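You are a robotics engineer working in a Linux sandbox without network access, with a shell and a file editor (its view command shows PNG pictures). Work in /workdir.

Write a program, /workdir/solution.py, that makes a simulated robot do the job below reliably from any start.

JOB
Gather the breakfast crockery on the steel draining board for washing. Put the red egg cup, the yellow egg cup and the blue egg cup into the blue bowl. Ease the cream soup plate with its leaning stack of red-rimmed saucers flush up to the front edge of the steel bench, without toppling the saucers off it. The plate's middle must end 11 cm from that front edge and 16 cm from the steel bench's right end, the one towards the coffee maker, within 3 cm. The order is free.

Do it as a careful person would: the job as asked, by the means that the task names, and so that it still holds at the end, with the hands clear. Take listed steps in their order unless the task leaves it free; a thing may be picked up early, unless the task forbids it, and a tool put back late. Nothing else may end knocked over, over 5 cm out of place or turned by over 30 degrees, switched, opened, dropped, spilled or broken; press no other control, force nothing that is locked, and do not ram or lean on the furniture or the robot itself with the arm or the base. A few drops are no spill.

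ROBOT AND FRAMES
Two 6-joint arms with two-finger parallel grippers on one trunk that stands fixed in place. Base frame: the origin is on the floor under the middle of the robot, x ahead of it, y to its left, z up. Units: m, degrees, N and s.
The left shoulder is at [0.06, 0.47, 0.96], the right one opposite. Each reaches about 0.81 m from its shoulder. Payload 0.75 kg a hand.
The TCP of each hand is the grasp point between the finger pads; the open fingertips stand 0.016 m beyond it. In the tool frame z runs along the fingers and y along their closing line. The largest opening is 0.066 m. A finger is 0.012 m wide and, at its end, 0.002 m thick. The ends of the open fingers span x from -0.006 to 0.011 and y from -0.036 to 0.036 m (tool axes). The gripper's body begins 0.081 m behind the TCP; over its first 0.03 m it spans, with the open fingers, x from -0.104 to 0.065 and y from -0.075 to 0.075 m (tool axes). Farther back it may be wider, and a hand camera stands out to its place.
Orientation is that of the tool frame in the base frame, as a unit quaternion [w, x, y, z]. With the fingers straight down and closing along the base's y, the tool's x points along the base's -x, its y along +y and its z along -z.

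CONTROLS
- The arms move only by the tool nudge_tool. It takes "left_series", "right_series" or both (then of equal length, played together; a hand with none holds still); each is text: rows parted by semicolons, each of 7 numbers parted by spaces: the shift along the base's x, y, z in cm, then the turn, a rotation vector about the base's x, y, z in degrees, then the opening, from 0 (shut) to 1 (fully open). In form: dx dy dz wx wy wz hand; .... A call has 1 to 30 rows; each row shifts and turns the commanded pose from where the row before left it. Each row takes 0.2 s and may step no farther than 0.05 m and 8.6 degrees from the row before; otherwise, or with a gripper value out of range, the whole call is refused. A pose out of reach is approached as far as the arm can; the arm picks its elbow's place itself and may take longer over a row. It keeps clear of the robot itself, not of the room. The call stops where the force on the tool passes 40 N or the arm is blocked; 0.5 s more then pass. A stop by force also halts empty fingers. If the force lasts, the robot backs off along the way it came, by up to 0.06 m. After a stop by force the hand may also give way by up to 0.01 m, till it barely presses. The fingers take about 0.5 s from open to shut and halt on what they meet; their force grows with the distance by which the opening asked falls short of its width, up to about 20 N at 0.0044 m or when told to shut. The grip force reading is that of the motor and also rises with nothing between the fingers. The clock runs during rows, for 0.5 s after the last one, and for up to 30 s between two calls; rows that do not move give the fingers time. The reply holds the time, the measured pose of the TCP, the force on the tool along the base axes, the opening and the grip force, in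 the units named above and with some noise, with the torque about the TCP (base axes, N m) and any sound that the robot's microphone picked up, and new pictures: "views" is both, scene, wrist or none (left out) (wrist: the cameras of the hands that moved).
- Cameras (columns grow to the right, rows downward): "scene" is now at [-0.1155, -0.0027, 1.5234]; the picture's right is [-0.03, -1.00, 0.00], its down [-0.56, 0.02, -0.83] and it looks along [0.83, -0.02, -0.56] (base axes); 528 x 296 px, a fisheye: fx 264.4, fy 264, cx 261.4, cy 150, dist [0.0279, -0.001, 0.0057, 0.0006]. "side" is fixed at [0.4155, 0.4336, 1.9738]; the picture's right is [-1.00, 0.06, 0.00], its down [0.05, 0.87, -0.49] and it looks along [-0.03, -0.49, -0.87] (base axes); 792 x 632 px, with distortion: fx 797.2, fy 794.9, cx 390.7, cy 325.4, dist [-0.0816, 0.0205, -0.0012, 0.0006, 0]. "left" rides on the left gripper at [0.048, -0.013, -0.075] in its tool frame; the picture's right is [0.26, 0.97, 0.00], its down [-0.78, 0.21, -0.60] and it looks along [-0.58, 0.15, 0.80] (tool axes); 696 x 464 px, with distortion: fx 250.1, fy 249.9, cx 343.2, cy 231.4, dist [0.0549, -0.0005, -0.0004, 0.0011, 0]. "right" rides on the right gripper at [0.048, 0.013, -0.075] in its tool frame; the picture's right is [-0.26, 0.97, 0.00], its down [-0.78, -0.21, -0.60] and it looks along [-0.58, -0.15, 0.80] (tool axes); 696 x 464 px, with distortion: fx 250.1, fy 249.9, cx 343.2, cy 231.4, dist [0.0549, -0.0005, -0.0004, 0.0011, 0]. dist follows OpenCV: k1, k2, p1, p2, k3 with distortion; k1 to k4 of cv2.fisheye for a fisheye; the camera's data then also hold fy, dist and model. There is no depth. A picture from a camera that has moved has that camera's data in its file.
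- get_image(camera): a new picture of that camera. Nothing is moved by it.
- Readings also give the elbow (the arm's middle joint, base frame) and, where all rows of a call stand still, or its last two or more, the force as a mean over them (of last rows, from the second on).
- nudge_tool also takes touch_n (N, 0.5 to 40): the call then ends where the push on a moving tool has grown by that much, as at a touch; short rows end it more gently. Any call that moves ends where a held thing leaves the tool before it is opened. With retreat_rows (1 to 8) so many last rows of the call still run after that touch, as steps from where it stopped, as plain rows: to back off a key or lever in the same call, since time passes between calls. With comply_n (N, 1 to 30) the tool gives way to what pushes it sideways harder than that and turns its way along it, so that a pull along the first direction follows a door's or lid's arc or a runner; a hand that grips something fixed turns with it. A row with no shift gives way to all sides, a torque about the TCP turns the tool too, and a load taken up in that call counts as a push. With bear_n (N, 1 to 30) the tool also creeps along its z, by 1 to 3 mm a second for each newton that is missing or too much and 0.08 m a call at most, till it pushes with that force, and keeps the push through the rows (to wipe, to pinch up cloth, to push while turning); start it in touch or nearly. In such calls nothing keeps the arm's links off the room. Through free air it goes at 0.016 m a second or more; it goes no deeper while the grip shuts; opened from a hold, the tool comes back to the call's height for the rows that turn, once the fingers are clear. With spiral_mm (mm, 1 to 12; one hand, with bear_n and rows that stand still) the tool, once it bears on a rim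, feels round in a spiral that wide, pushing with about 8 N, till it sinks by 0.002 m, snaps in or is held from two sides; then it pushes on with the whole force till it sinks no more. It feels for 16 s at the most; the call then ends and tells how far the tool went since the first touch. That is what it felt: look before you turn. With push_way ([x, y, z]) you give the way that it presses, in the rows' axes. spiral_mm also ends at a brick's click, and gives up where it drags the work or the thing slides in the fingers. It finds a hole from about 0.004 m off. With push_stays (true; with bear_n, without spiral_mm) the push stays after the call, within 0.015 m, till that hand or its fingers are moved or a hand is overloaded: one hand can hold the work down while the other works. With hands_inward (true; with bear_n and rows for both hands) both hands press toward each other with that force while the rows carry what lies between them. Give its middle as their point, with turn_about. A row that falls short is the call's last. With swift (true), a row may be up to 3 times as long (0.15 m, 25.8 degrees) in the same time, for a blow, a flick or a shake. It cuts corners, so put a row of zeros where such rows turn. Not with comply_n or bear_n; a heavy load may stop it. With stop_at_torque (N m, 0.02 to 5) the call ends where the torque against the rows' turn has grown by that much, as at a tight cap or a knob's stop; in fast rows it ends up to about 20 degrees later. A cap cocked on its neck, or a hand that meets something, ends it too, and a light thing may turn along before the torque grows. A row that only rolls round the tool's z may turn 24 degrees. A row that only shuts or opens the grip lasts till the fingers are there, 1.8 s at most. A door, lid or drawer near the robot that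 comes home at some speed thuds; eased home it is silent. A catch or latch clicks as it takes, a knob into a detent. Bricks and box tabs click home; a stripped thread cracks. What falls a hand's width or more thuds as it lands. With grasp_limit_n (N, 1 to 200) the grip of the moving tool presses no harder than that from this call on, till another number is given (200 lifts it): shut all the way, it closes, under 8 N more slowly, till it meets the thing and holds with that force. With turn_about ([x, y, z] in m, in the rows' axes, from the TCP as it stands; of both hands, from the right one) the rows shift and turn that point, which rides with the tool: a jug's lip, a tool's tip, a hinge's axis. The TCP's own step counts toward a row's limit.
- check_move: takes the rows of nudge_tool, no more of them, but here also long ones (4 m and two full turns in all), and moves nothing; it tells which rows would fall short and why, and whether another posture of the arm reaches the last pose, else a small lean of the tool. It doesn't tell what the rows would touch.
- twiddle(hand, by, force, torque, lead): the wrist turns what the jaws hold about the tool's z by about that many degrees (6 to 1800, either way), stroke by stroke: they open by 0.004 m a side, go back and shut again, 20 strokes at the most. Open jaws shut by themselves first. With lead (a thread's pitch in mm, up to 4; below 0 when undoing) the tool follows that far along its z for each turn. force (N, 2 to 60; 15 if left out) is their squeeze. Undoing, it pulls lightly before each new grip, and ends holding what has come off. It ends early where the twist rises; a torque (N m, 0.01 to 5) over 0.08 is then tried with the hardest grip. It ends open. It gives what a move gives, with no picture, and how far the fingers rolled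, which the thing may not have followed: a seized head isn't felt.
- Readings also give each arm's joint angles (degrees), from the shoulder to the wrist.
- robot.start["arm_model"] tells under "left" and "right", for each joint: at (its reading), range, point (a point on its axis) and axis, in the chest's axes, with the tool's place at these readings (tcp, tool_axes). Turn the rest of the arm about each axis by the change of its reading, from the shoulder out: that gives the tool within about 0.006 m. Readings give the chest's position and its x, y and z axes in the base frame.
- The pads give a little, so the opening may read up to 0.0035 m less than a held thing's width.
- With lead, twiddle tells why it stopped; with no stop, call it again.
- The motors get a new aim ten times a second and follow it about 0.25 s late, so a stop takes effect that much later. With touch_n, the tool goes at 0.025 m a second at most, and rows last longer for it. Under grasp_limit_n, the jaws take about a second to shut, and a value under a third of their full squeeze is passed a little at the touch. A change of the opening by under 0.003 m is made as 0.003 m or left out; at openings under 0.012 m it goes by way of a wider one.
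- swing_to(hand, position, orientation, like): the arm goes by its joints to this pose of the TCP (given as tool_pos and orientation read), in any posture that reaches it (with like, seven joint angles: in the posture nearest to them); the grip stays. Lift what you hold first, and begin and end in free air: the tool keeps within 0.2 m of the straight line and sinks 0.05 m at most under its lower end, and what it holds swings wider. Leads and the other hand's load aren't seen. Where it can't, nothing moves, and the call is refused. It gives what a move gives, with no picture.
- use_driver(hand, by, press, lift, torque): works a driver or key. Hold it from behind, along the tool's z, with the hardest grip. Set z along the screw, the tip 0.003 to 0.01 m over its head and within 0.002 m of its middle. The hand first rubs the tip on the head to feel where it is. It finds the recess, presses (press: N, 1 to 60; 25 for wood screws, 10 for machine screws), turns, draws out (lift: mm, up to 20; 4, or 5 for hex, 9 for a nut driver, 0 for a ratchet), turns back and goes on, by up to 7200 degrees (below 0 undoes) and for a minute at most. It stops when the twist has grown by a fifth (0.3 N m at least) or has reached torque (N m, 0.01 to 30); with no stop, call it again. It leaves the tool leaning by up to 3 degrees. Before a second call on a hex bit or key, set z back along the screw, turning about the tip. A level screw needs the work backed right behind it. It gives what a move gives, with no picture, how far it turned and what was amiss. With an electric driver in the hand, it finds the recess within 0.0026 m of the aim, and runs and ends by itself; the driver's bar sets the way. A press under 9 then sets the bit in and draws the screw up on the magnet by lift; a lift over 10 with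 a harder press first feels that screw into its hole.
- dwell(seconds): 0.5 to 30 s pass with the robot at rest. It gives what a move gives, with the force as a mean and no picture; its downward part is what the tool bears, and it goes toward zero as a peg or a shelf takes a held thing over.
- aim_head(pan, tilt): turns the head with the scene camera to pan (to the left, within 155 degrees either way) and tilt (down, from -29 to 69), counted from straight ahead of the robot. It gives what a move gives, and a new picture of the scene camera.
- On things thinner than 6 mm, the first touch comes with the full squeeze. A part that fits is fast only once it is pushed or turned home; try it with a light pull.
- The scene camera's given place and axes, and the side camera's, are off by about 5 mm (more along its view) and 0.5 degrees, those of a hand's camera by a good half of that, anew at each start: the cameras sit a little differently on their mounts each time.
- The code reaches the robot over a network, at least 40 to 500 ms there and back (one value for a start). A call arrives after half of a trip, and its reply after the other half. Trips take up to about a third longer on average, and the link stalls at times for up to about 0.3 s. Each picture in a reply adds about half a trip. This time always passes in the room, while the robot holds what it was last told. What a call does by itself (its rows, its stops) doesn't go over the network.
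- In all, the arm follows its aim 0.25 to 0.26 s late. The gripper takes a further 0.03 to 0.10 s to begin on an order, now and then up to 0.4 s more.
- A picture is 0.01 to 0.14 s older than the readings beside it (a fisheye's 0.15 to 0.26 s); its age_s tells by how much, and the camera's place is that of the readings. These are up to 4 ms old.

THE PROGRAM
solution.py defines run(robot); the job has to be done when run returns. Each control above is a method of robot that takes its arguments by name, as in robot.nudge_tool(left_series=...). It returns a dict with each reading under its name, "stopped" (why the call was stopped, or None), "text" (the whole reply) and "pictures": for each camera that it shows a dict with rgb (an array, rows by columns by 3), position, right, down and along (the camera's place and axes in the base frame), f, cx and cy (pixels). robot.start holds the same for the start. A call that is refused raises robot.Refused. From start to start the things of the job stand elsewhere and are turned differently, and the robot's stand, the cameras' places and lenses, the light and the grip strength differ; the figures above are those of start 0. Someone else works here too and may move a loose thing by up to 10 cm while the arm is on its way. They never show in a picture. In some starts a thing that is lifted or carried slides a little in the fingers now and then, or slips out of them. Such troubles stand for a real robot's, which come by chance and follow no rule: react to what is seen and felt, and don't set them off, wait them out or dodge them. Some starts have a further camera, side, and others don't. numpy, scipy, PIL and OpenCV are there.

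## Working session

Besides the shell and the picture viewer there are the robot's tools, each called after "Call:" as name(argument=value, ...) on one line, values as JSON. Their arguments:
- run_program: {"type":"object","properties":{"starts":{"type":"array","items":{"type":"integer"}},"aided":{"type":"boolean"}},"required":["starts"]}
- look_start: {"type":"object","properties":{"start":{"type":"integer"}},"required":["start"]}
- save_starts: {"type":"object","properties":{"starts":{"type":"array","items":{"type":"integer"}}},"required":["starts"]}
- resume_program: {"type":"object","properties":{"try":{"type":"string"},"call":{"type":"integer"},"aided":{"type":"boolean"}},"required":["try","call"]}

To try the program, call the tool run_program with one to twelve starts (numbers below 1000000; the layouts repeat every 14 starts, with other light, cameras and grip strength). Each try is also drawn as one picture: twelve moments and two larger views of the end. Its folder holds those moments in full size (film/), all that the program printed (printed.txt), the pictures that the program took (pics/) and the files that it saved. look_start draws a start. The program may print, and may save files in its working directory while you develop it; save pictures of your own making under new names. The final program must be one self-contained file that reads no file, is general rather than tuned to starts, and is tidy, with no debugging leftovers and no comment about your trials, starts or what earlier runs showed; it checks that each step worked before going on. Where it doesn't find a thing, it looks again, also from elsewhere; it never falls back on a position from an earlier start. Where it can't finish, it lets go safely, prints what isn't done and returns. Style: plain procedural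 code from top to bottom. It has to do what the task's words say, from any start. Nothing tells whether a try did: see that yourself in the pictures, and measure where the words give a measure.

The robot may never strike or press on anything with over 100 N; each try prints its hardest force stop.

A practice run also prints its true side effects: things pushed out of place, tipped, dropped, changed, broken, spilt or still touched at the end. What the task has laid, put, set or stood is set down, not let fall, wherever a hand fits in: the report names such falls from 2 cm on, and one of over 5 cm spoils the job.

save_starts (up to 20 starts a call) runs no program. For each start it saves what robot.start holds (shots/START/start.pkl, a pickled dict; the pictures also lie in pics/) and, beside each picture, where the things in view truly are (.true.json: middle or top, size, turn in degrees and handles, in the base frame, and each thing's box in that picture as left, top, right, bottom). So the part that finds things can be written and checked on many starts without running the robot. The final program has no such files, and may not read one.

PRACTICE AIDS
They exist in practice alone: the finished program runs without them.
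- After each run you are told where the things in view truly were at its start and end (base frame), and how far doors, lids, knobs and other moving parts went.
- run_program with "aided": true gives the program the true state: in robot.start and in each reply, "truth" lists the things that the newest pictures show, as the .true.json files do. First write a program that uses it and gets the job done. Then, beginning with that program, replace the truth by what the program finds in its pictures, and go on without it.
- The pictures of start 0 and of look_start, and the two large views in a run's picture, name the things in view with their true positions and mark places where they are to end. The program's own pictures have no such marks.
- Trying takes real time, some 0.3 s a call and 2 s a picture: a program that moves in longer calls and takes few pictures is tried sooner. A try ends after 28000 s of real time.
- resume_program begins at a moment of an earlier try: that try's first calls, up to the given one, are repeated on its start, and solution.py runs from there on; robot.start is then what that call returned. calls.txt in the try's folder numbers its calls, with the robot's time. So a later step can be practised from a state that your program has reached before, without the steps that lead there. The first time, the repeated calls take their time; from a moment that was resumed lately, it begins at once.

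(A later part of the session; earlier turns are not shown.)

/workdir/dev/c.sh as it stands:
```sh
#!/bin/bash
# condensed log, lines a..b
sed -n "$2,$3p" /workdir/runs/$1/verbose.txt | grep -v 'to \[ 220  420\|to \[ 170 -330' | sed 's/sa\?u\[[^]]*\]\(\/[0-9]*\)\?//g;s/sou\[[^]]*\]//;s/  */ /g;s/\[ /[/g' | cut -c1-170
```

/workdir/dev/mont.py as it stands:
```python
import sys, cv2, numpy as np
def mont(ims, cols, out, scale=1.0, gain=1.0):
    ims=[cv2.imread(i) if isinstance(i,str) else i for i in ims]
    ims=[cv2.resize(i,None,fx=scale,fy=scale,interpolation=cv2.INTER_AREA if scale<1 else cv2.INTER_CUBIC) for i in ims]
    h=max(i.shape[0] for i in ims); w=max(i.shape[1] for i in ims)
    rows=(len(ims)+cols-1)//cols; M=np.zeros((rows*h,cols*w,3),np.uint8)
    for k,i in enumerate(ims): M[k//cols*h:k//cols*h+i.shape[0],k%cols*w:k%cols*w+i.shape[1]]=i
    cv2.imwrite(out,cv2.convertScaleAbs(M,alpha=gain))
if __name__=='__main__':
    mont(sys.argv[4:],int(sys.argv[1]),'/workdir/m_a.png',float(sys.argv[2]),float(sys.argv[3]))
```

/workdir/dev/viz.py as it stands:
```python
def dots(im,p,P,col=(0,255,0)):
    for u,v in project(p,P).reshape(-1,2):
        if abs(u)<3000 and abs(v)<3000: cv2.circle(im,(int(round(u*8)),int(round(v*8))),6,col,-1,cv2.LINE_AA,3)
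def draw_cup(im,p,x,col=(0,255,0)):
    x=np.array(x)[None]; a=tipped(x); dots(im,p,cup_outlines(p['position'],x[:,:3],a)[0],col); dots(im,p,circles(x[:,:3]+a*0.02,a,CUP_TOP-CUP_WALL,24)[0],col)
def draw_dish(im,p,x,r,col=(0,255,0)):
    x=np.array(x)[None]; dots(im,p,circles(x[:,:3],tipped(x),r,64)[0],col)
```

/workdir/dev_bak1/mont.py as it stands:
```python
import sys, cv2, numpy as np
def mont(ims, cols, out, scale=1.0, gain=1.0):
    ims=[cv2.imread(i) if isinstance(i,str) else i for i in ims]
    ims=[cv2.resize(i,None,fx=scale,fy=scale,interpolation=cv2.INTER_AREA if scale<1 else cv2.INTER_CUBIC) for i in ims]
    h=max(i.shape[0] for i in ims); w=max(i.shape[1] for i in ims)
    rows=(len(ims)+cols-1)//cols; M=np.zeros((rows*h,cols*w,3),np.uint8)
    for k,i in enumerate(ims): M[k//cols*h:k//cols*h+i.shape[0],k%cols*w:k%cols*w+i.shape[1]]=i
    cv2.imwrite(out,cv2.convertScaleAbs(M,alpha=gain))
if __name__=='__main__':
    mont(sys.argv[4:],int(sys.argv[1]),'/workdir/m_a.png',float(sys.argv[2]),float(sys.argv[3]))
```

```bash
cd /workdir/dev; python -c "import mujoco" ; python -c "import pybullet"; for s in 0 9; do echo == $s; awk '/^set_in_bowl/{p=1} /scene/{p=0} p' ../runs/010_start$s/verbose.txt | grep -v 'to \[ 220  420\|to \[ 170 -330' | sed 's/sa\?u\[[^]]*\]\(\/[0-9]*\)\?//g;s/sou\[[^]]*\]//;s/  */ /g;s/\[ /[/g' | cut -c1-150 | tail -52; done
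```

```text
== 0
 look 7 left egg[399 -258 920] bow[560 74 932] egg[584 84 941] egg[445 -50 920] 
 dish bowl [560 72 969] 0.44 err [0 -2 6]
let_go left
 l t38 to [572 92 1020] tilt35 err [2 0 0] F9 w53.8 
 l t39 to [509 117 1070] tilt35 err [3 0 10] F24 w53.8 
 l t40 to [509 117 1070] tilt35 err [-2 0 0] F23 w53.8 
 look 8 left egg[399 -258 920] bow[560 74 932] egg[571 82 924] egg[445 -50 920] 
 camera left [-2 -1 -1]
 dish bowl [560 66 973] 0.61 err [0 -8 9]
 mouth red [575 69 929] [-3. 5.] 1.26 err [4 -13 5]
set_in_bowl left
 l t68 to [431 -33 1020] tilt35 err [0 -1 -1] F9 w43.5 
 l t70 to [552 90 1030] tilt35 err [-1 1 -1] F25 w43.5 
 look 14 left egg[399 -258 920] bow[560 74 932] egg[571 82 924] egg[554 92 1005] 
 dish bowl [561 69 970] 0.50 err [1 -5 6]
 cup yellow [553 89 1012] [-0. 4.] 0.85 err [-1 -3 7]
 l t73 to [546 45 1020] tilt35 err [2 1 -1] F31 w43.5 
 look 15 left egg[399 -258 920] bow[560 74 932] egg[571 82 924] egg[550 48 996]/1 
 dish bowl [561 68 967] 0.57 err [1 -6 3]
 cup yellow [549 45 1002] [-1. 3.] 0.77 err [-1 -3 6]
 l t76 to [551 40 969] tilt35 err [0 2 1] F10 w43.5 
 look 16 left egg[399 -258 920] bow[560 74 932] egg[570 82 924] egg[553 43 947]/1 
 dish bowl [565 67 966] 0.39 err [5 -7 2]
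 dish bowl [559 74 966] 0.44 err [-1 0 2]
let_go left
 l t80 to [540 53 1020] tilt35 err [1 -3 4] F8 w55.4 
 l t82 to [504 117 1070] tilt35 err [0 -3 9] F22 w55.4 
 look 17 left egg[399 -258 920] bow[557 68 932] egg[566 80 925]/3 egg[533 55 934]/62 
 dish bowl [557 60 971] 0.59 err [0 -8 8]
 mouth red [570 66 930] [1. 8.] 1.37 err [4 -14 5]
 mouth yellow [522 54 940] [-4. 11.] 1.15 err [-11 -1 6]
set_in_bowl left
 l t144 to [400 14 1020] tilt36 err [2 -1 1] F10 w43.5 
 l t146 to [546 84 1030] tilt35 err [0 -1 -2] F26 w43.5 
 look 29 left egg[547 86 1004]/1 bow[557 68 932] egg[566 80 925]/3 egg[533 55 934]/62 
 dish bowl [558 63 969] 0.47 err [1 -5 6]
 cup blue [546 84 1010] [-0. 3.] 0.76 err [-1 -2 6]
 l t148 to [536 82 1020] tilt35 err [1 -1 1] F29 w43.5 
 look 30 left egg[537 85 995] bow[557 68 932] egg[566 80 925]/3 egg[533 55 934]/62 
 dish bowl [557 63 969] 0.42 err [0 -5 6]
 cup blue [536 82 1003] [-1. 3.] 0.76 err [-1 -3 8]
 l t150 to [538 81 1004] tilt35 err [1 3 1] F7 w43.5 
 look 31 left egg[539 87 980] bow[557 68 932] egg[566 80 926]/4 egg[533 55 933]/62 
 dish bowl [557 65 969] 0.28 err [0 -3 6]
let_go left
 l t154 to [535 88 1020] tilt35 err [1 0 -1] F10 w55.4 
 l t155 to [503 109 1070] tilt35 err [0 -3 4] F23 w55.4 
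 look 32 left egg[533 99 964]/35 bow[557 68 932] egg[566 80 926]/4 egg[533 55 934]/62 
 dish bowl [557 60 971] 0.54 err [0 -8 8]
 mouth red [520 96 916] [9. -6.] 0.10 err [-13 41 -18]
 mouth yellow [526 51 934] [-6. 13.] 0.86 err [-7 -4 0]
 mouth blue [532 94 968] [-12. 22.] 1.01 err [-1 -5 4]
== 9
let_go left
 l t32 to [535 170 1020] tilt15 err [4 -1 1] F10 w52.2 
 l t34 to [509 166 1070] tilt15 err [3 0 6] F11 w52.2 
 look 7 left egg[337 -98 920] bow[532 152 932] egg[542 161 924] egg[397 -3 920] 
 camera left [-2 1 1]
 dish bowl [539 151 963] 0.80 err [7 -1 0]
 mouth red [557 160 919] [-9. -1.] 1.44 err [15 -1 -5]
set_in_bowl left
 l t58 to [387 11 1020] tilt15 err [3 -3 3] F11 w40.7 
 l t61 to [518 166 1030] tilt15 err [0 -1 5] F28 w40.7 
 look 12 left egg[337 -98 920] bow[532 152 932] egg[542 161 924] egg[513 171 1018]/2 
 dish bowl [537 150 962] 0.50 err [5 -2 -1]
 cup yellow [515 167 1018] [-3. -0.] 0.71 err [2 -4 0]
 l t63 to [529 123 1020] tilt15 err [1 -1 2] F35 w40.7 
 look 13 left egg[337 -98 920] bow[532 152 932] egg[542 161 924] egg[525 128 1005]/2 
 dish bowl [539 149 964] 0.53 err [7 -3 0]
 cup yellow [527 124 1005] [-3. -1.] 0.72 err [2 -4 0]
 l t66 to [537 117 965] tilt15 err [-1 -3 14] F32 w40.5 
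 l t67 to [537 117 965] tilt15 err [0 -3 12] F24 w40.5 
 l t68 to [537 117 965] tilt15 err [1 -2 12] F25 w40.3 
 l t69 to [537 117 965] tilt15 err [1 -3 11] F37 w40.3 
 look 14 left egg[337 -98 920] bow[532 152 932] egg[542 162 924]/1 egg[531 122 964]/18 
 dish bowl [536 151 964] 0.46 err [4 -1 1]
let_go left
 l t73 to [520 140 1020] tilt12 err [1 -4 -3] F10 w52.2 
 l t74 to [511 168 1070] tilt15 err [0 -4 7] F33 w52.2 
 look 15 left egg[337 -98 920] bow[527 152 932] egg[518 166 927]/9 egg[540 125 938]/36 
 dish bowl [535 151 963] 0.82 err [8 -1 0]
 mouth red [527 168 930] [-8. 1.] 1.36 err [9 2 3]
 mouth yellow [559 125 921] [-20. -7.] 0.38 err [19 0 -17]
set_in_bowl left
 l t99 to [327 -83 1020] tilt30 err [0 -5 5] F11 w41.2 
 l t102 to [519 168 1030] tilt15 err [0 -1 6] F30 w41.2 
 look 20 left egg[513 175 1018]/15 bow[527 152 932] egg[518 166 927]/9 egg[540 125 938]/36 
 dish bowl [532 151 962] 0.50 err [5 -1 -2]
 cup blue [515 172 1019] [8. -11.] 0.91 err [2 -3 1]
 l t104 to [512 164 1020] tilt15 err [1 0 6] F30 w41.2 
 l t105 to [512 164 1020] tilt15 err [-1 1 -1] F17 w41.2 
 look 21 left egg[503 173 1001]/15 bow[527 152 932] egg[518 166 927]/9 egg[540 125 938]/36 
 dish bowl [531 149 962] 0.46 err [4 -3 -1]
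 cup blue [506 170 1002] [8. -12.] 0.86 err [3 -3 1]
 l t107 to [514 161 997] tilt15 err [-3 1 2] F10 w41.2 
 look 22 left egg[504 169 981]/15 bow[527 152 932] egg[518 166 927]/9 egg[540 125 938]/36 
 dish bowl [530 148 963] 0.54 err [3 -4 -1]
let_go left
 l t110 to [505 165 1020] tilt15 err [-1 0 -1] F10 w53.1 
 l t111 to [506 165 1070] tilt15 err [0 -1 0] F29 w53.1 
 look 23 left egg[495 179 964]/20 bow[527 152 932] egg[519 166 926]/7 egg[540 125 938]/36 
 dish bowl [534 150 963] 0.69 err [7 -2 0]
 mouth red [534 167 917] [6. -11.] 0.72 err [15 1 -9]
 mouth yellow [557 116 918] [-11. 12.] 0.43 err [17 -9 -20]
 mouth blue [498 180 970] [-10. 12.] 1.42 err [3 1 6]Traceback (most recent call last):
  File "<string>", line 1, in <module>
    import pybullet
ModuleNotFoundError: No module named 'pybullet'
```

```bash
cd /workdir/dev; python -c "import mujoco; print(mujoco.__version__)"; cat > show.py <<'E'
import sys
exec(open('/workdir/dev/p_head.py').read()+open('/workdir/dev/p_move.py').read()+open('/workdir/dev/p_see.py').read()+open('/workdir/dev/viz.py').read())
import pickle,glob
from mont import mont
ims=[]
for a in sys.argv[3:]:
    run,ks=a.split(':'); run=run.replace('.','_start'); L=pickle.load(open(sorted(glob.glob(f'/workdir/runs/{run}/log.pkl')+glob.glob(f'/workdir/runs/{run}_*/log.pkl'))[0],'rb'))
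    for k in ks.split(','):
        l=L[int(k)]; p=l['pic']; im=p['rgb'][...,::-1].copy()
        for kind,name,x,m in l['fits']:
            if kind=='cup': draw_cup(im,p,x)
            else: draw_dish(im,p,[*x,0,0][:5],0.066 if name=='bowl' else 0.105,(255,0,255))
        im=im[30:380,130:570] if l['cam']!='scene' else cv2.resize(cv2.convertScaleAbs(im[40:215,160:380],alpha=1.8),None,fx=2,fy=2,interpolation=cv2.INTER_CUBIC)
        im=im.copy(); cv2.putText(im,f'{run}:{k}',(3,14),0,0.5,(0,255,255),1); ims.append(im)
mont(ims,int(sys.argv[1]),'/workdir/m_a.png',float(sys.argv[2]))
E
python show.py 4 1 010.0:8,15,16,17,30,31,32 010.9:13,14,15,21,23
```

```text
3.10.0
```

View /workdir/m_a.png

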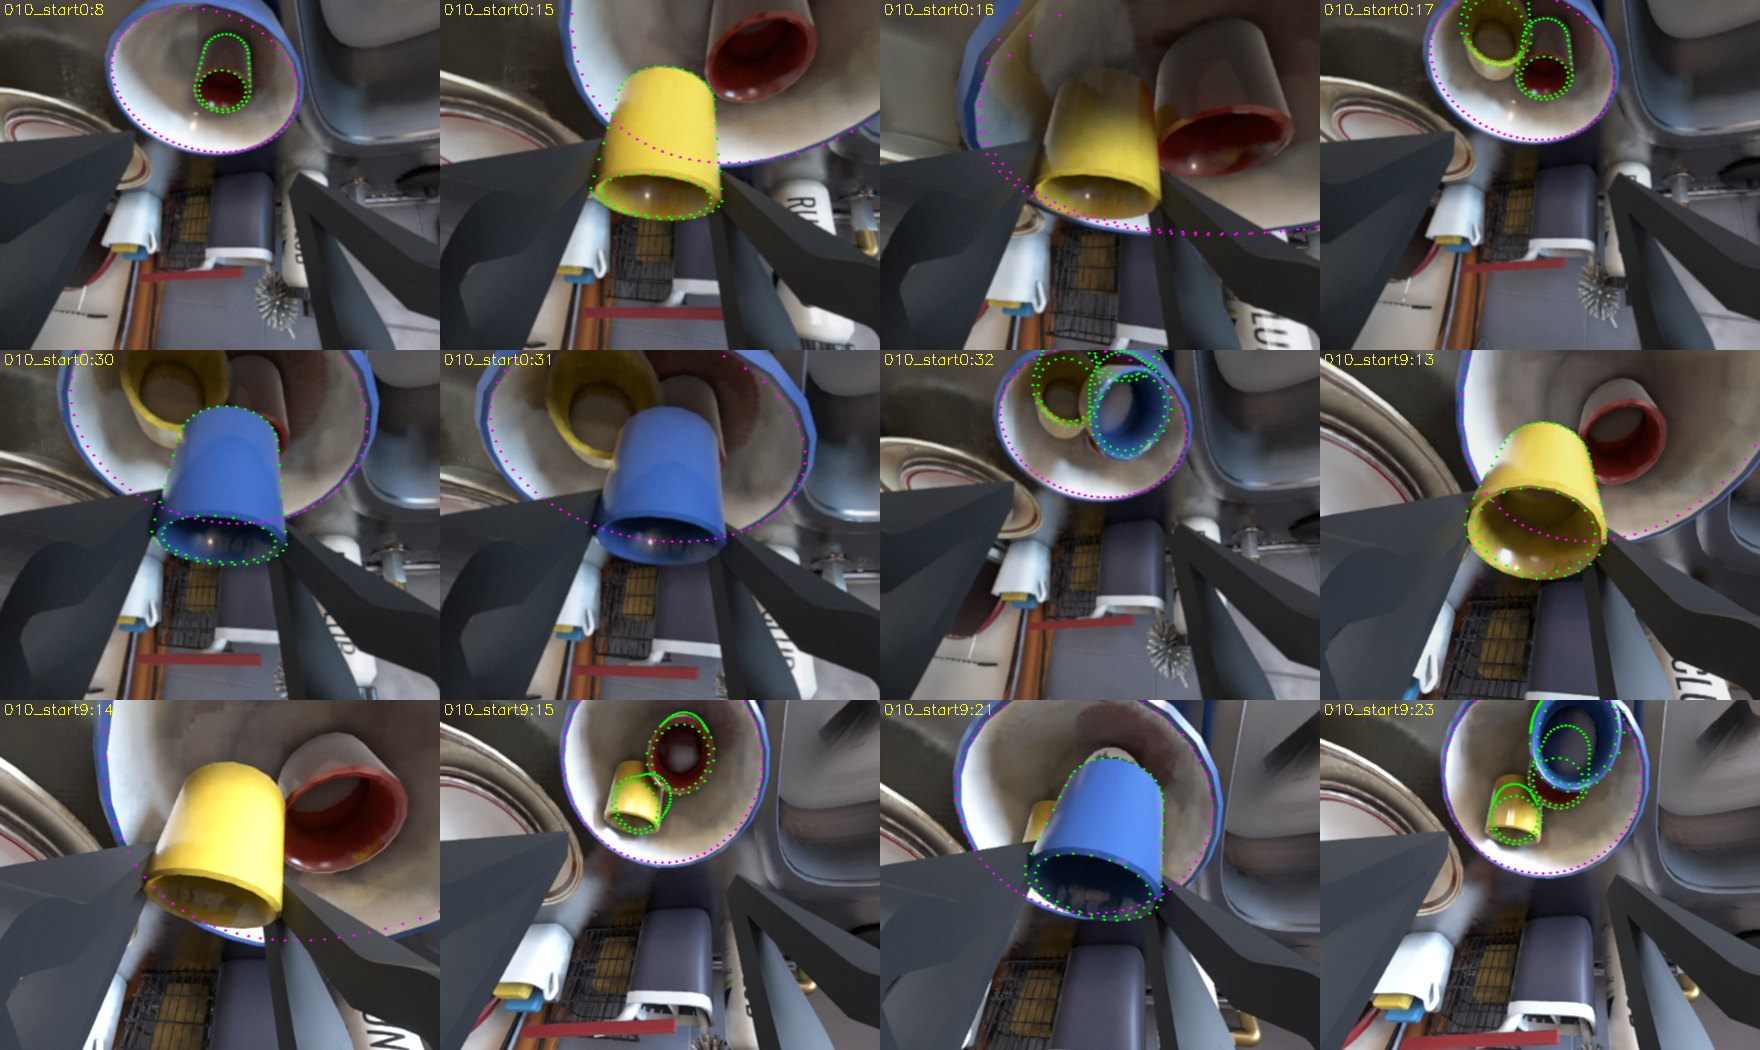

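```bash
cd /workdir/dev; nproc; cat > sim.py <<'E'
import mujoco, numpy as np
from scipy.spatial.transform import Rotation as Ro
PROF=[(0.033,0.004),(0.046,0.018),(0.057,0.034),(0.063,0.048),(0.066,0.063)]
def model(mu,N=16,foot=0.0195,top=0.0225):
    g='<geom type="cylinder" size="0.036 0.002" pos="0 0 0.002" mass="0.05"/>'
    for (r0,z0),(r1,z1) in zip(PROF,PROF[1:]):
        L=np.hypot(r1-r0,z1-z0); a=np.arctan2(z1-z0,r1-r0); rm=(r0+r1)/2+0.0015*np.sin(a); zm=(z0+z1)/2-0.0015*np.cos(a)
        for k in range(N):
            p=2*np.pi*k/N; q=(Ro.from_euler('z',p)*Ro.from_euler('y',-a)).as_quat()
            g+=f'<geom type="box" size="{L/2} {r1*np.tan(np.pi/N)} 0.0015" pos="{rm*np.cos(p)} {rm*np.sin(p)} {zm}" quat="{q[3]} {q[0]} {q[1]} {q[2]}" mass="0.0025"/>'
    v=' '.join(f'{r*np.cos(t)} {r*np.sin(t)} {z}' for r,z in((foot,-.02),(top,.02)) for t in np.linspace(0,2*np.pi,24,endpoint=False))
    cups=''.join(f'<body pos="{.3+.1*i} 0 .02"><freejoint/><geom type="mesh" mesh="c" mass="0.03"/></body>' for i in range(3))
    return mujoco.MjModel.from_xml_string(f'<mujoco><option timestep="0.002" cone="elliptic"/><default><geom friction="{mu} 0.005 0.0005" solref="0.006 1"/></default><asset><mesh name="c" vertex="{v}"/></asset><worldbody><geom type="plane" size="1 1 .1"/><body><freejoint/>{g}</body>{cups}</worldbody></mujoco>')
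def drop(m,d,i,xy,z,tip=(0,0)):
    q=Ro.from_rotvec([-tip[1],tip[0],0]).as_quat(); o=7+7*i
    for k in range(40):
        d.qpos[o:o+7]=[d.qpos[0]+xy[0],d.qpos[1]+xy[1],z+0.001*k,q[3],*q[:3]]; d.qvel[:]=0; mujoco.mj_forward(m,d)
        if not any(m.geom_bodyid[c.geom1]==i+2 or m.geom_bodyid[c.geom2]==i+2 for c in d.contact): break
    mujoco.mj_step(m,d,700); return z+0.001*k,k
def state(d,i):
    o=7+7*i; return d.qpos[o:o+3]-[d.qpos[0],d.qpos[1],0], Ro.from_quat(d.qpos[[o+4,o+5,o+6,o+3]]).apply([0,0,1])
def H(a): return np.array([np.cos(np.radians(a)),np.sin(np.radians(a))])
def trial(m,rng,th2,rho,zc,lean,err=0.003):
    d=mujoco.MjData(m); e=lambda:rng.normal(size=2)*err; t=lambda:rng.normal(size=2)*0.06; a0=rng.uniform(0,360)
    drop(m,d,0,0.02*H(a0)+e(),0.036,t())
    a1=np.degrees(np.arctan2(*state(d,0)[0][1::-1]))
    z2,k2=drop(m,d,1,rho*H(a1+th2)+e(),zc+rng.normal()*0.003,t()+lean*H(a1+th2)); f2=z2-state(d,1)[0][2]; s2=state(d,1)
    P=np.array([(state(d,i)[0]+0.012*state(d,i)[1])[:2]+e() for i in (0,1)]); A=np.arange(0,360,10)
    a=A[np.argmax([np.linalg.norm(rho*H(a)-P,axis=1).min() for a in A])]
    z3,k3=drop(m,d,2,rho*H(a)+e(),zc+rng.normal()*0.003,t()+lean*H(a)); S=[state(d,i) for i in range(3)]
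    return max(s[0][2] for s in S),max(np.hypot(*s[0][:2]) for s in S),max(f2,z3-S[2][0][2]),max(k2,k3),s2[0][2],np.degrees(np.arccos(s2[1][2]))
def job(a):
    mu,*p=a; m=model(mu); rng=np.random.default_rng(1); R=np.array([trial(m,rng,*p) for _ in range(40)])
    return '%s  zmax med %.0f p90 %.0f max %.0f  >58: %.0f%% | rmax %.0f fall med %.0f max %.0f | touch %.0f%% | cup2 z %.0f tilt %.0f'%(a,*np.quantile(R[:,0],[.5,.9,1])*1000,100*(R[:,0]>.058).mean(),R[:,1].max()*1000,np.median(R[:,2])*1000,R[:,2].max()*1000,100*(R[:,3]>0).mean(),np.median(R[:,4])*1000,np.median(R[:,5]))
if __name__=='__main__':
    from multiprocessing import Pool
    C=[(mu,th,rho,0.066,0) for mu in (0.3,0.6) for th in (135,180) for rho in (0.032,0.037,0.042)]
    for r in Pool().imap(job,C): print(r,flush=True)
E
time python sim.py
```

```text
2
(0.3, 135, 0.032, 0.066, 0)  zmax med 42 p90 57 max 58  >58: 2% | rmax 40 fall med 37 max 61 | touch 82% | cup2 z 36 tilt 52
(0.3, 135, 0.037, 0.066, 0)  zmax med 40 p90 45 max 58  >58: 2% | rmax 38 fall med 36 max 48 | touch 35% | cup2 z 32 tilt 61
(0.3, 135, 0.042, 0.066, 0)  zmax med 40 p90 47 max 51  >58: 0% | rmax 37 fall med 38 max 53 | touch 78% | cup2 z 31 tilt 61
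(0.3, 180, 0.032, 0.066, 0)  zmax med 43 p90 62 max 63  >58: 20% | rmax 40 fall med 36 max 61 | touch 92% | cup2 z 35 tilt 48
(0.3, 180, 0.037, 0.066, 0)  zmax med 38 p90 45 max 62  >58: 5% | rmax 40 fall med 35 max 49 | touch 48% | cup2 z 33 tilt 14
(0.3, 180, 0.042, 0.066, 0)  zmax med 37 p90 45 max 59  >58: 2% | rmax 39 fall med 37 max 52 | touch 62% | cup2 z 32 tilt 31
(0.6, 135, 0.032, 0.066, 0)  zmax med 56 p90 61 max 63  >58: 30% | rmax 41 fall med 34 max 52 | touch 82% | cup2 z 35 tilt 79
(0.6, 135, 0.037, 0.066, 0)  zmax med 56 p90 60 max 63  >58: 25% | rmax 43 fall med 33 max 48 | touch 88% | cup2 z 34 tilt 89
(0.6, 135, 0.042, 0.066, 0)  zmax med 54 p90 58 max 59  >58: 5% | rmax 41 fall med 35 max 50 | touch 95% | cup2 z 34 tilt 88
(0.6, 180, 0.032, 0.066, 0)  zmax med 52 p90 58 max 63  >58: 15% | rmax 43 fall med 31 max 47 | touch 95% | cup2 z 42 tilt 28
(0.6, 180, 0.037, 0.066, 0)  zmax med 49 p90 56 max 59  >58: 2% | rmax 43 fall med 29 max 44 | touch 70% | cup2 z 43 tilt 19
(0.6, 180, 0.042, 0.066, 0)  zmax med 50 p90 54 max 58  >58: 2% | rmax 40 fall med 28 max 49 | touch 75% | cup2 z 43 tilt 20
real	0m26.368s
user	0m51.580s
sys	0m0.072s
```

```bash
cd /workdir/dev; ./c.sh 010_start4 1 112 | sed 's/egg\[426 -251 920\]//'
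```

```text
 look 0 scene  bow[645 75 932] egg[520 86 920] egg[380 -41 920] 
 scene True [341 -307] {'plate': [605, -155], 'bowl': [651, 72], 'red': [526, 83], 'yellow': [385, -44], 'blue': [431, -258]} [0.8, 0.85, 0.76] set() way [-154 8]
pick_cup left red 45
 l t16 to [487 115 1036] tilt45 err [-3 2 -13] F14 w65.9 
 l t17 to [487 115 1036] tilt45 err [2 -2 -1] F7 w65.9 
 look 1 left  bow[645 75 932] egg[520 86 920] egg[380 -41 920] 
 camera left [-3 1 1]
 cup red [518 80 925] [-2. 3.] 0.72 err [-2 -6 5]
 l t20 to [499 97 991] tilt45 err [0 2 -1] F16 w65.9 
 look 2 left  bow[645 75 932] egg[520 86 920] egg[380 -41 920] 
 camera left [-4 1 0]
 cup red [518 82 925] [-1. 2.] 0.91 err [-2 -4 5]
 l t23 to [518 82 941] tilt45 err [-1 0 1] F15 w65.9 
 look 3 left  bow[645 75 932] egg[520 86 920] egg[380 -41 920] 
 cup red [518 83 924] [-0. 2.] 0.67 err [-2 -3 4]
 cup red [577 62 917] [-77. 36.] 0.64 err [57 -24 -3]
set_in_bowl left
 l t28 to [501 96 1020] tilt46 err [2 -2 -2] F4 w0.0 stopped in row 6 (left hand): the held thing left the tool; the commanded pose is now the measured one 
 !! the red egg cup slipped out of the fingers
 look 4 scene  bow[645 75 932] egg[546 50 921]/86 egg[380 -41 920] 
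 scene True [341 -306] {'plate': [606, -155], 'bowl': [650, 72], 'red': [560, 52], 'yellow': [385, -44], 'blue': [430, -258]} [0.5, 0.86, 0.77] set() way [-155 9]
pick_cup left yellow 45
 l t43 to [358 -1 1036] tilt45 err [-2 3 -14] F15 w65.9 
 l t44 to [358 -1 1036] tilt45 err [-1 -3 -1] F7 w65.9 
 look 5 left  bow[645 75 932] egg[546 50 921]/86 egg[380 -41 920] 
 camera left [-4 0 0]
 cup yellow [377 -47 925] [1. 2.] 0.69 err [-3 -6 5]
 cup yellow [394 -73 910] [24. 73.] 0.49 err [14 -32 -10]
 l t47 to [363 -25 991] tilt45 err [0 1 -1] F14 w65.9 
 look 6 left  bow[645 75 932] egg[546 50 921]/86 egg[380 -41 920] 
 camera left [-3 1 0]
 cup yellow [377 -46 924] [0. 2.] 0.95 err [-3 -5 4]
 l t50 to [377 -46 940] tilt45 err [-1 0 0] F15 w65.9 
 look 7 left  bow[645 75 932] egg[546 50 921]/86 egg[380 -41 920] 
 cup yellow [376 -44 923] [0. 1.] 0.64 err [-4 -3 3]
 cup yellow [479 -110 904] [-65. 36.] 0.70 err [99 -69 -16]
 !! the yellow egg cup is out of reach
 l t53 to [363 -25 1020] tilt45 err [0 -5 2] F9 w65.9 
 look 8 scene  bow[645 75 932] egg[546 50 921]/86 egg[380 -41 920] 
 scene True [340 -307] {'plate': [605, -155], 'bowl': [650, 72], 'red': [559, 51], 'yellow': [385, -44], 'blue': [430, -258]} [0.49, 0.87, 0.74] set() way [-155 8]
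pick_cup left yellow 45
 l t68 to [358 -1 1036] tilt45 err [-1 0 -13] F15 w65.9 
 l t69 to [358 -1 1036] tilt45 err [0 -4 -4] F9 w65.9 
 look 9 left  bow[645 75 932] egg[546 50 921]/86 egg[380 -41 920] 
 camera left [-3 0 1]
 cup yellow [377 -47 924] [1. 2.] 0.66 err [-3 -6 4]
 cup yellow [386 -55 922] [58. 72.] 0.42 err [6 -14 2]
 l t72 to [364 -26 990] tilt45 err [-1 0 1] F7 w65.9 
 look 10 left  bow[645 75 932] egg[546 50 921]/86 egg[380 -41 920] 
 cup yellow [377 -46 922] [-0. 2.] 0.94 err [-3 -5 2]
 l t74 to [377 -46 938] tilt45 err [-1 2 -2] F15 w65.9 
 look 11 left  bow[645 75 932] egg[546 50 921]/86 egg[380 -41 920] 
 cup yellow [377 -44 922] [0. 2.] 0.64 err [-3 -3 2]
 cup yellow [437 -171 907] [-40. 77.] 0.61 err [11 80 -13]
set_in_bowl left
 l t79 to [364 -24 1020] tilt45 err [0 -2 0] F9 w42.5 
 l t83 to [625 89 1030] tilt45 err [2 1 -7] F27 w42.5 
 look 12 left  bow[645 75 932] egg[546 50 921]/86 egg[629 94 1005]/1 
 dish bowl [644 71 965] 0.55 err [-1 -4 1]
 cup yellow [626 91 1008] [-0. 1.] 0.63 err [-3 -3 3]
 l t86 to [659 85 1020] tilt45 err [-1 0 -9] F24 w42.5 
 l t87 to [659 85 1020] tilt45 err [-1 0 -10] F8 w42.5 
 l t88 to [659 85 1020] tilt45 err [-1 3 13] F18 w42.5 
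 l t90 to [659 85 1020] tilt45 err [0 1 -20] F25 w42.5 
 look 13 left  bow[645 75 932] egg[546 50 921]/86 egg[659 90 982]/2 
 dish bowl [648 70 965] 0.53 err [3 -5 1]
 cup yellow [657 86 985] [1. 1.] 0.61 err [-2 -4 3]
 l t93 to [666 79 952] tilt45 err [-2 -2 -3] F23 w42.5 
 l t94 to [666 79 952] tilt45 err [-2 -1 -3] F19 w42.5 
 l t95 to [666 79 952] tilt45 err [1 1 2] F11 w42.5 
 look 14 left  bow[648 75 932] egg[546 50 921]/86 egg[668 82 936] 
 dish bowl [636 39 967] 0.33 err [-12 -36 4]
 cup yellow [670 78 938] [-1. 2.] 0.36 err [2 -4 2]
 l t98 to [650 90 1020] tilt45 err [4 -3 7] F23 w41.8 
 l t100 to [755 25 1030] tilt45 err [-93 61 -31] F7 w41.8 
 l t102 to [755 25 1030] tilt45 err [-90 58 -35] F19 w41.8 
 l t104 to [755 25 1030] tilt45 err [-91 57 -38] F14 w41.8 
 l t105 to [755 25 1030] tilt45 err [-91 58 -49] F7 w41.8 
 look 15 left  bow[649 76 932] egg[546 50 921]/86 egg[664 86 964] 
 dish bowl [814 16 956] 0.15 err [165 -60 -8]
 dish bowl [650 72 965] 0.40 err [1 -4 1]
 cup yellow [662 83 968] [0. 2.] 0.63 err [-2 -3 4]
 l t108 to [654 89 1020] tilt44 err [1 0 0] F31 w41.8 
 l t109 to [625 89 1030] tilt45 err [0 2 3] F32 w41.8 
 look 16 left  bow[649 76 932] egg[546 50 921]/86 egg[625 95 1014] 
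 dish bowl [649 72 965] 0.53 err [0 -4 1]
 cup yellow [624 91 1017] [-1. 2.] 0.61 err [-1 -4 3]
 l t113 to [659 85 1020] tilt45 err [-2 0 -11] F12 w41.8 
 l t114 to [659 85 1020] tilt45 err [-2 1 -2] F32 w41.8 
 look 17 left  bow[649 76 932] egg[546 50 921]/86 egg[657 90 1002]/1 
 dish bowl [649 71 965] 0.58 err [0 -5 2]
 cup yellow [656 87 1006] [-1. 2.] 0.58 err [-1 -3 4]
 l t118 to [668 79 951] tilt45 err [-5 2 11] F8 w41.8 
 l t119 to [668 79 951] tilt45 err [-1 -1 1] F30 w41.8 
 look 18 left  bow[648 77 932] egg[546 50 921]/86 egg[668 81 934]/1 
 dish bowl [666 32 966] 0.30 err [18 -45 3]
 dish bowl [779 7 962] 0.35 err [131 -70 -2]
 cup yellow [671 76 936] [-2. 3.] 0.32 err [3 -5 2]
 l t122 to [650 90 1020] tilt45 err [4 -3 -1] F14 w41.8 
 l t124 to [754 24 1030] tilt45 err [-89 61 -33] F31 w41.8 
 l t126 to [754 24 1030] tilt45 err [-92 56 -30] F24 w41.8 
 l t128 to [754 24 1030] tilt45 err [-91 57 -44] F12 w41.8 
 l t130 to [754 24 1030] tilt45 err [-90 58 -22] F20 w41.8 
 look 19 left  bow[649 78 932] egg[546 50 921]/86 egg[663 85 989]/1 
 dish bowl [815 13 966] 0.10 err [166 -65 3]
 dish bowl [653 72 965] 0.58 err [4 -6 2]
```

```bash
cd /workdir/dev; ./c.sh 010_start6 1 62 | sed 's/egg\[414 -160 920\]//;s/egg\[406 -72 920\]//'; grep -n -B8 'out of reach' ../runs/010_start6/verbose.txt | cut -c1-150
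```

```text
 look 0 scene  bow[588 14 932] egg[430 26 920]  
 scene True [348 -355] {'plate': [610, -200], 'bowl': [597, 16], 'red': [437, 27], 'yellow': [414, -71], 'blue': [424, -160]} [0.78, 0.77, 0.78] set() way [-153 5]
pick_cup left red 45
 l t15 to [404 65 1036] tilt45 err [-4 1 -10] F15 w66.0 
 l t16 to [404 65 1036] tilt45 err [0 -3 -1] F8 w66.0 
 look 1 left  bow[588 14 932] egg[430 26 920]  
 camera left [0 -2 -1]
 cup red [426 27 923] [2. 4.] 0.69 err [-4 1 3]
 cup red [435 22 923] [49. 82.] 0.45 err [5 -4 3]
 l t19 to [410 46 989] tilt45 err [0 2 -3] F8 w66.0 
 l t20 to [410 46 989] tilt45 err [-1 1 -4] F13 w66.0 
 l t20 to [410 46 989] tilt45 err [-1 -1 -1] F12 w66.0 
 look 2 left  bow[588 14 932] egg[430 26 920]  
 camera left [-1 -2 0]
 cup red [430 29 922] [3. 3.] 0.89 err [0 3 2]
 l t23 to [430 29 938] tilt45 err [-2 1 -5] F14 w66.0 
 l t24 to [430 29 938] tilt45 err [0 -1 -2] F8 w66.0 
 look 3 left  bow[588 14 932] egg[430 26 920]  
 cup red [433 31 922] [4. 3.] 0.57 err [3 5 2]
 cup red [539 -16 909] [-77. 42.] 0.58 err [109 -42 -11]
 l t27 to [413 48 1020] tilt45 err [4 -2 3] F9 w66.0 
 l t29 to [495 8 1015] tilt45 err [1 1 -4] F21 w66.0 
 look 4 left  bow[588 14 932] egg[430 26 920]  
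 camera left [-1 -2 -1]
 cup red [562 -43 899] [-7. 12.] 0.00 err [132 -69 -21]
 cup red [569 -47 888] [-55. 35.] 0.01 err [139 -73 -32]
 !! the red egg cup is not where it was
 look 5 scene  bow[588 14 932] egg[430 26 920]  
 scene True [352 -355] {'plate': [610, -199], 'bowl': [596, 15], 'red': [437, 27], 'yellow': [415, -71], 'blue': [424, -160]} [0.76, 0.78, 0.79] set() way [-150 6]
pick_cup left red 45
 l t43 to [404 65 1036] tilt45 err [0 2 -14] F15 w66.0 
 l t44 to [404 65 1036] tilt45 err [2 -2 -5] F9 w66.0 
 look 6 left  bow[588 14 932] egg[430 26 920]  
 camera left [0 -2 0]
 cup red [427 27 923] [3. 4.] 0.70 err [-3 1 3]
 l t46 to [411 46 989] tilt45 err [-1 0 -1] F7 w66.0 
 look 7 left  bow[588 14 932] egg[430 26 920]  
 camera left [-1 -2 0]
 cup red [430 29 922] [3. 4.] 0.90 err [0 3 2]
 l t48 to [430 29 938] tilt45 err [-4 1 -4] F16 w66.0 
 l t49 to [430 29 938] tilt45 err [-1 1 -2] F15 w66.0 
 look 8 left  bow[588 14 932] egg[430 26 920]  
 cup red [433 31 922] [4. 3.] 0.60 err [3 5 2]
 cup red [540 -19 908] [-74. 47.] 0.53 err [110 -45 -12]
set_in_bowl left
 l t54 to [415 48 1020] tilt45 err [3 -1 3] F10 w40.8 
 l t56 to [573 35 1030] tilt45 err [0 -4 -5] F29 w40.8 
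 look 9 left  bow[588 14 932] egg[572 27 1009]/2  
 dish bowl [588 15 963] 0.56 err [0 1 0]
 cup red [574 30 1010] [0. 3.] 0.61 err [2 3 1]
 l t58 to [604 31 1020] tilt45 err [3 0 -10] F34 w40.8 
 l t59 to [604 31 1020] tilt45 err [4 1 -8] F34 w40.8 
 l t60 to [604 31 1020] tilt45 err [0 0 2] F39 w40.8 
 look 10 left  bow[588 14 932] egg[603 27 1005]/2  
 dish bowl [588 14 966] 0.57 err [0 0 2]
 cup red [604 31 1008] [2. 3.] 0.63 err [1 4 3]
 l t64 to [613 22 958] tilt45 err [-3 2 -3] F4 w40.8 
 l t65 to [613 22 958] tilt45 err [-1 0 -5] F33 w40.8 
520-  l t500 to [435  19 990] tilt45 err [-1  1 -2] F6 w66.0  
521-  look 92 left egg[ 414 -160  920] bow[592  15 932] egg[455  -1 920] egg[406 -72 920] sou[ 600 -200  920] sau[ 600 -206  916] sau[ 605 -211  925]/
522-    cup red [454   2 922] [3. 3.] 0.88 err [-1  3  2]
523-  l t503 to [454   2 938] tilt45 err [-3  0 -3] F18 w66.0  
524-  l t504 to [454   2 938] tilt45 err [ 1  0 -1] F14 w66.0  
525-  look 93 left egg[ 414 -160  920] bow[592  15 932] egg[455  -1 920] egg[406 -72 920] sou[ 600 -200  920] sau[ 600 -206  916] sau[ 605 -211  925]/
526-    cup red [457   4 923] [4. 3.] 0.59 err [2 5 3]
527-    cup red [578 -49 906] [-77.  38.] 0.62 err [123 -48 -14]
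528:  !! the red egg cup is out of reach
```

```bash
cd /workdir/dev; cat > sim2.py <<'E'
from sim import *
def lower(m,d,i,xy,z,tip):
    # from above, stop at first contact or at z
    q=Ro.from_rotvec([-tip[1],tip[0],0]).as_quat(); o=7+7*i; hit=0
    for zz in np.arange(0.1,z,-0.001):
        d.qpos[o:o+7]=[d.qpos[0]+xy[0],d.qpos[1]+xy[1],zz,q[3],*q[:3]]; d.qvel[:]=0; mujoco.mj_forward(m,d)
        B=[(m.geom_bodyid[c.geom1],m.geom_bodyid[c.geom2]) for c in d.contact]; B=[b for b in B if i+2 in b]
        if B: hit=2 if any(min(b)>1 for b in B) else 1; break
    d.qpos[o+2]+=0.001; mujoco.mj_step(m,d,700); return zz,hit
def trial(m,rng,th2,th3,rho2,rho3,lean,err=0.003):
    d=mujoco.MjData(m); e=lambda:rng.normal(size=2)*err; t=lambda:rng.normal(size=2)*0.06; a0=rng.uniform(0,360)
    zw=lambda r:np.interp(r+0.0195-0.02*np.sin(lean),*np.array(PROF).T)+0.02+0.003+rng.normal()*0.003
    lower(m,d,0,0.022*H(a0)+e(),0.036,t())
    z2,k2=lower(m,d,1,rho2*H(a0+th2)+e(),zw(rho2),t()+lean*H(a0+th2)); f2=z2-state(d,1)[0][2]
    if th3 is None:
        P=np.array([(state(d,i)[0]+0.012*state(d,i)[1])[:2]+2*e() for i in (0,1)]); A=np.arange(0,360,10)
        a=A[np.argmax([np.linalg.norm(rho3*H(a)-P,axis=1).min() for a in A])]
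    else: a=a0+th3
    z3,k3=lower(m,d,2,rho3*H(a)+e(),zw(rho3),t()+lean*H(a)); S=[state(d,i) for i in range(3)]
    return max(s[0][2] for s in S),max(np.hypot(*s[0][:2]) for s in S),f2,z3-S[2][0][2],k2==2,k3==2
def job(a):
    mu,*p=a; m=model(mu); rng=np.random.default_rng(1); R=np.array([trial(m,rng,*p) for _ in range(60)])
    return '%-38s zmax med %.0f p90 %.0f max %.0f >58: %2.0f%% | rmax %.0f fall2 %.0f max %.0f fall3 %.0f max %.0f | on cup %.0f%% %.0f%%'%(a,*np.quantile(R[:,0],[.5,.9,1])*1000,100*(R[:,0]>.058).mean(),R[:,1].max()*1000,np.median(R[:,2])*1000,R[:,2].max()*1000,np.median(R[:,3])*1000,R[:,3].max()*1000,100*R[:,4].mean(),100*R[:,5].mean())
if __name__=='__main__':
    from multiprocessing import Pool
    C=[(mu,a,b,r2,r3,l) for mu in (0.35,) for a,b in ((180,-90),(150,-105),(130,-120),(180,None),(150,None),(130,None)) for r2,r3,l in ((0.036,0.036,0),(0.039,0.039,0),(0.04,0.04,0.3))]
    for r in Pool().imap(job,C): print(r,flush=True)
E
time python sim2.py
```

```text
(0.35, 180, -90, 0.036, 0.036, 0)      zmax med 53 p90 58 max 63 >58:  8% | rmax 42 fall2 22 max 32 fall3 15 max 40 | on cup 10% 87%
(0.35, 180, -90, 0.039, 0.039, 0)      zmax med 45 p90 58 max 63 >58: 12% | rmax 42 fall2 30 max 46 fall3 21 max 38 | on cup 2% 65%
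(0.35, 180, -90, 0.04, 0.04, 0.3)      zmax med 51 p90 60 max 62 >58: 17% | rmax 42 fall2 22 max 34 fall3 15 max 33 | on cup 10% 75%
(0.35, 150, -105, 0.036, 0.036, 0)     zmax med 56 p90 62 max 63 >58: 32% | rmax 43 fall2 24 max 32 fall3 14 max 35 | on cup 17% 92%
(0.35, 150, -105, 0.039, 0.039, 0)     zmax med 44 p90 60 max 63 >58: 18% | rmax 42 fall2 29 max 46 fall3 22 max 34 | on cup 3% 72%
(0.35, 150, -105, 0.04, 0.04, 0.3)     zmax med 55 p90 59 max 63 >58: 17% | rmax 41 fall2 22 max 38 fall3 11 max 31 | on cup 12% 77%
(0.35, 130, -120, 0.036, 0.036, 0)     zmax med 53 p90 63 max 65 >58: 28% | rmax 43 fall2 24 max 35 fall3 18 max 34 | on cup 28% 85%
(0.35, 130, -120, 0.039, 0.039, 0)     zmax med 50 p90 62 max 66 >58: 28% | rmax 44 fall2 30 max 51 fall3 21 max 34 | on cup 8% 77%
(0.35, 130, -120, 0.04, 0.04, 0.3)     zmax med 56 p90 62 max 64 >58: 25% | rmax 43 fall2 22 max 40 fall3 10 max 34 | on cup 23% 67%
(0.35, 180, None, 0.036, 0.036, 0)     zmax med 43 p90 56 max 61 >58:  3% | rmax 42 fall2 22 max 42 fall3 21 max 53 | on cup 10% 83%
(0.35, 180, None, 0.039, 0.039, 0)     zmax med 42 p90 52 max 59 >58:  2% | rmax 40 fall2 30 max 52 fall3 23 max 42 | on cup 2% 60%
(0.35, 180, None, 0.04, 0.04, 0.3)     zmax med 45 p90 57 max 62 >58: 10% | rmax 43 fall2 23 max 42 fall3 18 max 43 | on cup 12% 78%
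(0.35, 150, None, 0.036, 0.036, 0)     zmax med 45 p90 56 max 61 >58:  5% | rmax 42 fall2 25 max 45 fall3 18 max 43 | on cup 15% 78%
(0.35, 150, None, 0.039, 0.039, 0)     zmax med 43 p90 55 max 58 >58:  2% | rmax 41 fall2 30 max 53 fall3 22 max 42 | on cup 5% 57%
(0.35, 150, None, 0.04, 0.04, 0.3)     zmax med 44 p90 57 max 61 >58:  7% | rmax 42 fall2 24 max 46 fall3 16 max 43 | on cup 18% 68%
(0.35, 130, None, 0.036, 0.036, 0)     zmax med 46 p90 56 max 60 >58:  3% | rmax 41 fall2 26 max 46 fall3 18 max 64 | on cup 25% 83%
(0.35, 130, None, 0.039, 0.039, 0)     zmax med 44 p90 54 max 60 >58:  3% | rmax 41 fall2 32 max 50 fall3 22 max 42 | on cup 7% 47%
(0.35, 130, None, 0.04, 0.04, 0.3)     zmax med 45 p90 56 max 61 >58:  7% | rmax 41 fall2 24 max 47 fall3 18 max 45 | on cup 22% 62%
real	1m6.470s
user	2m11.269s
sys	0m0.091s
```

```bash
cd /workdir/dev; python show.py 4 1 010.4:1,3,12,13,14,18 010.6:3,10
```

```text
(no output)
```

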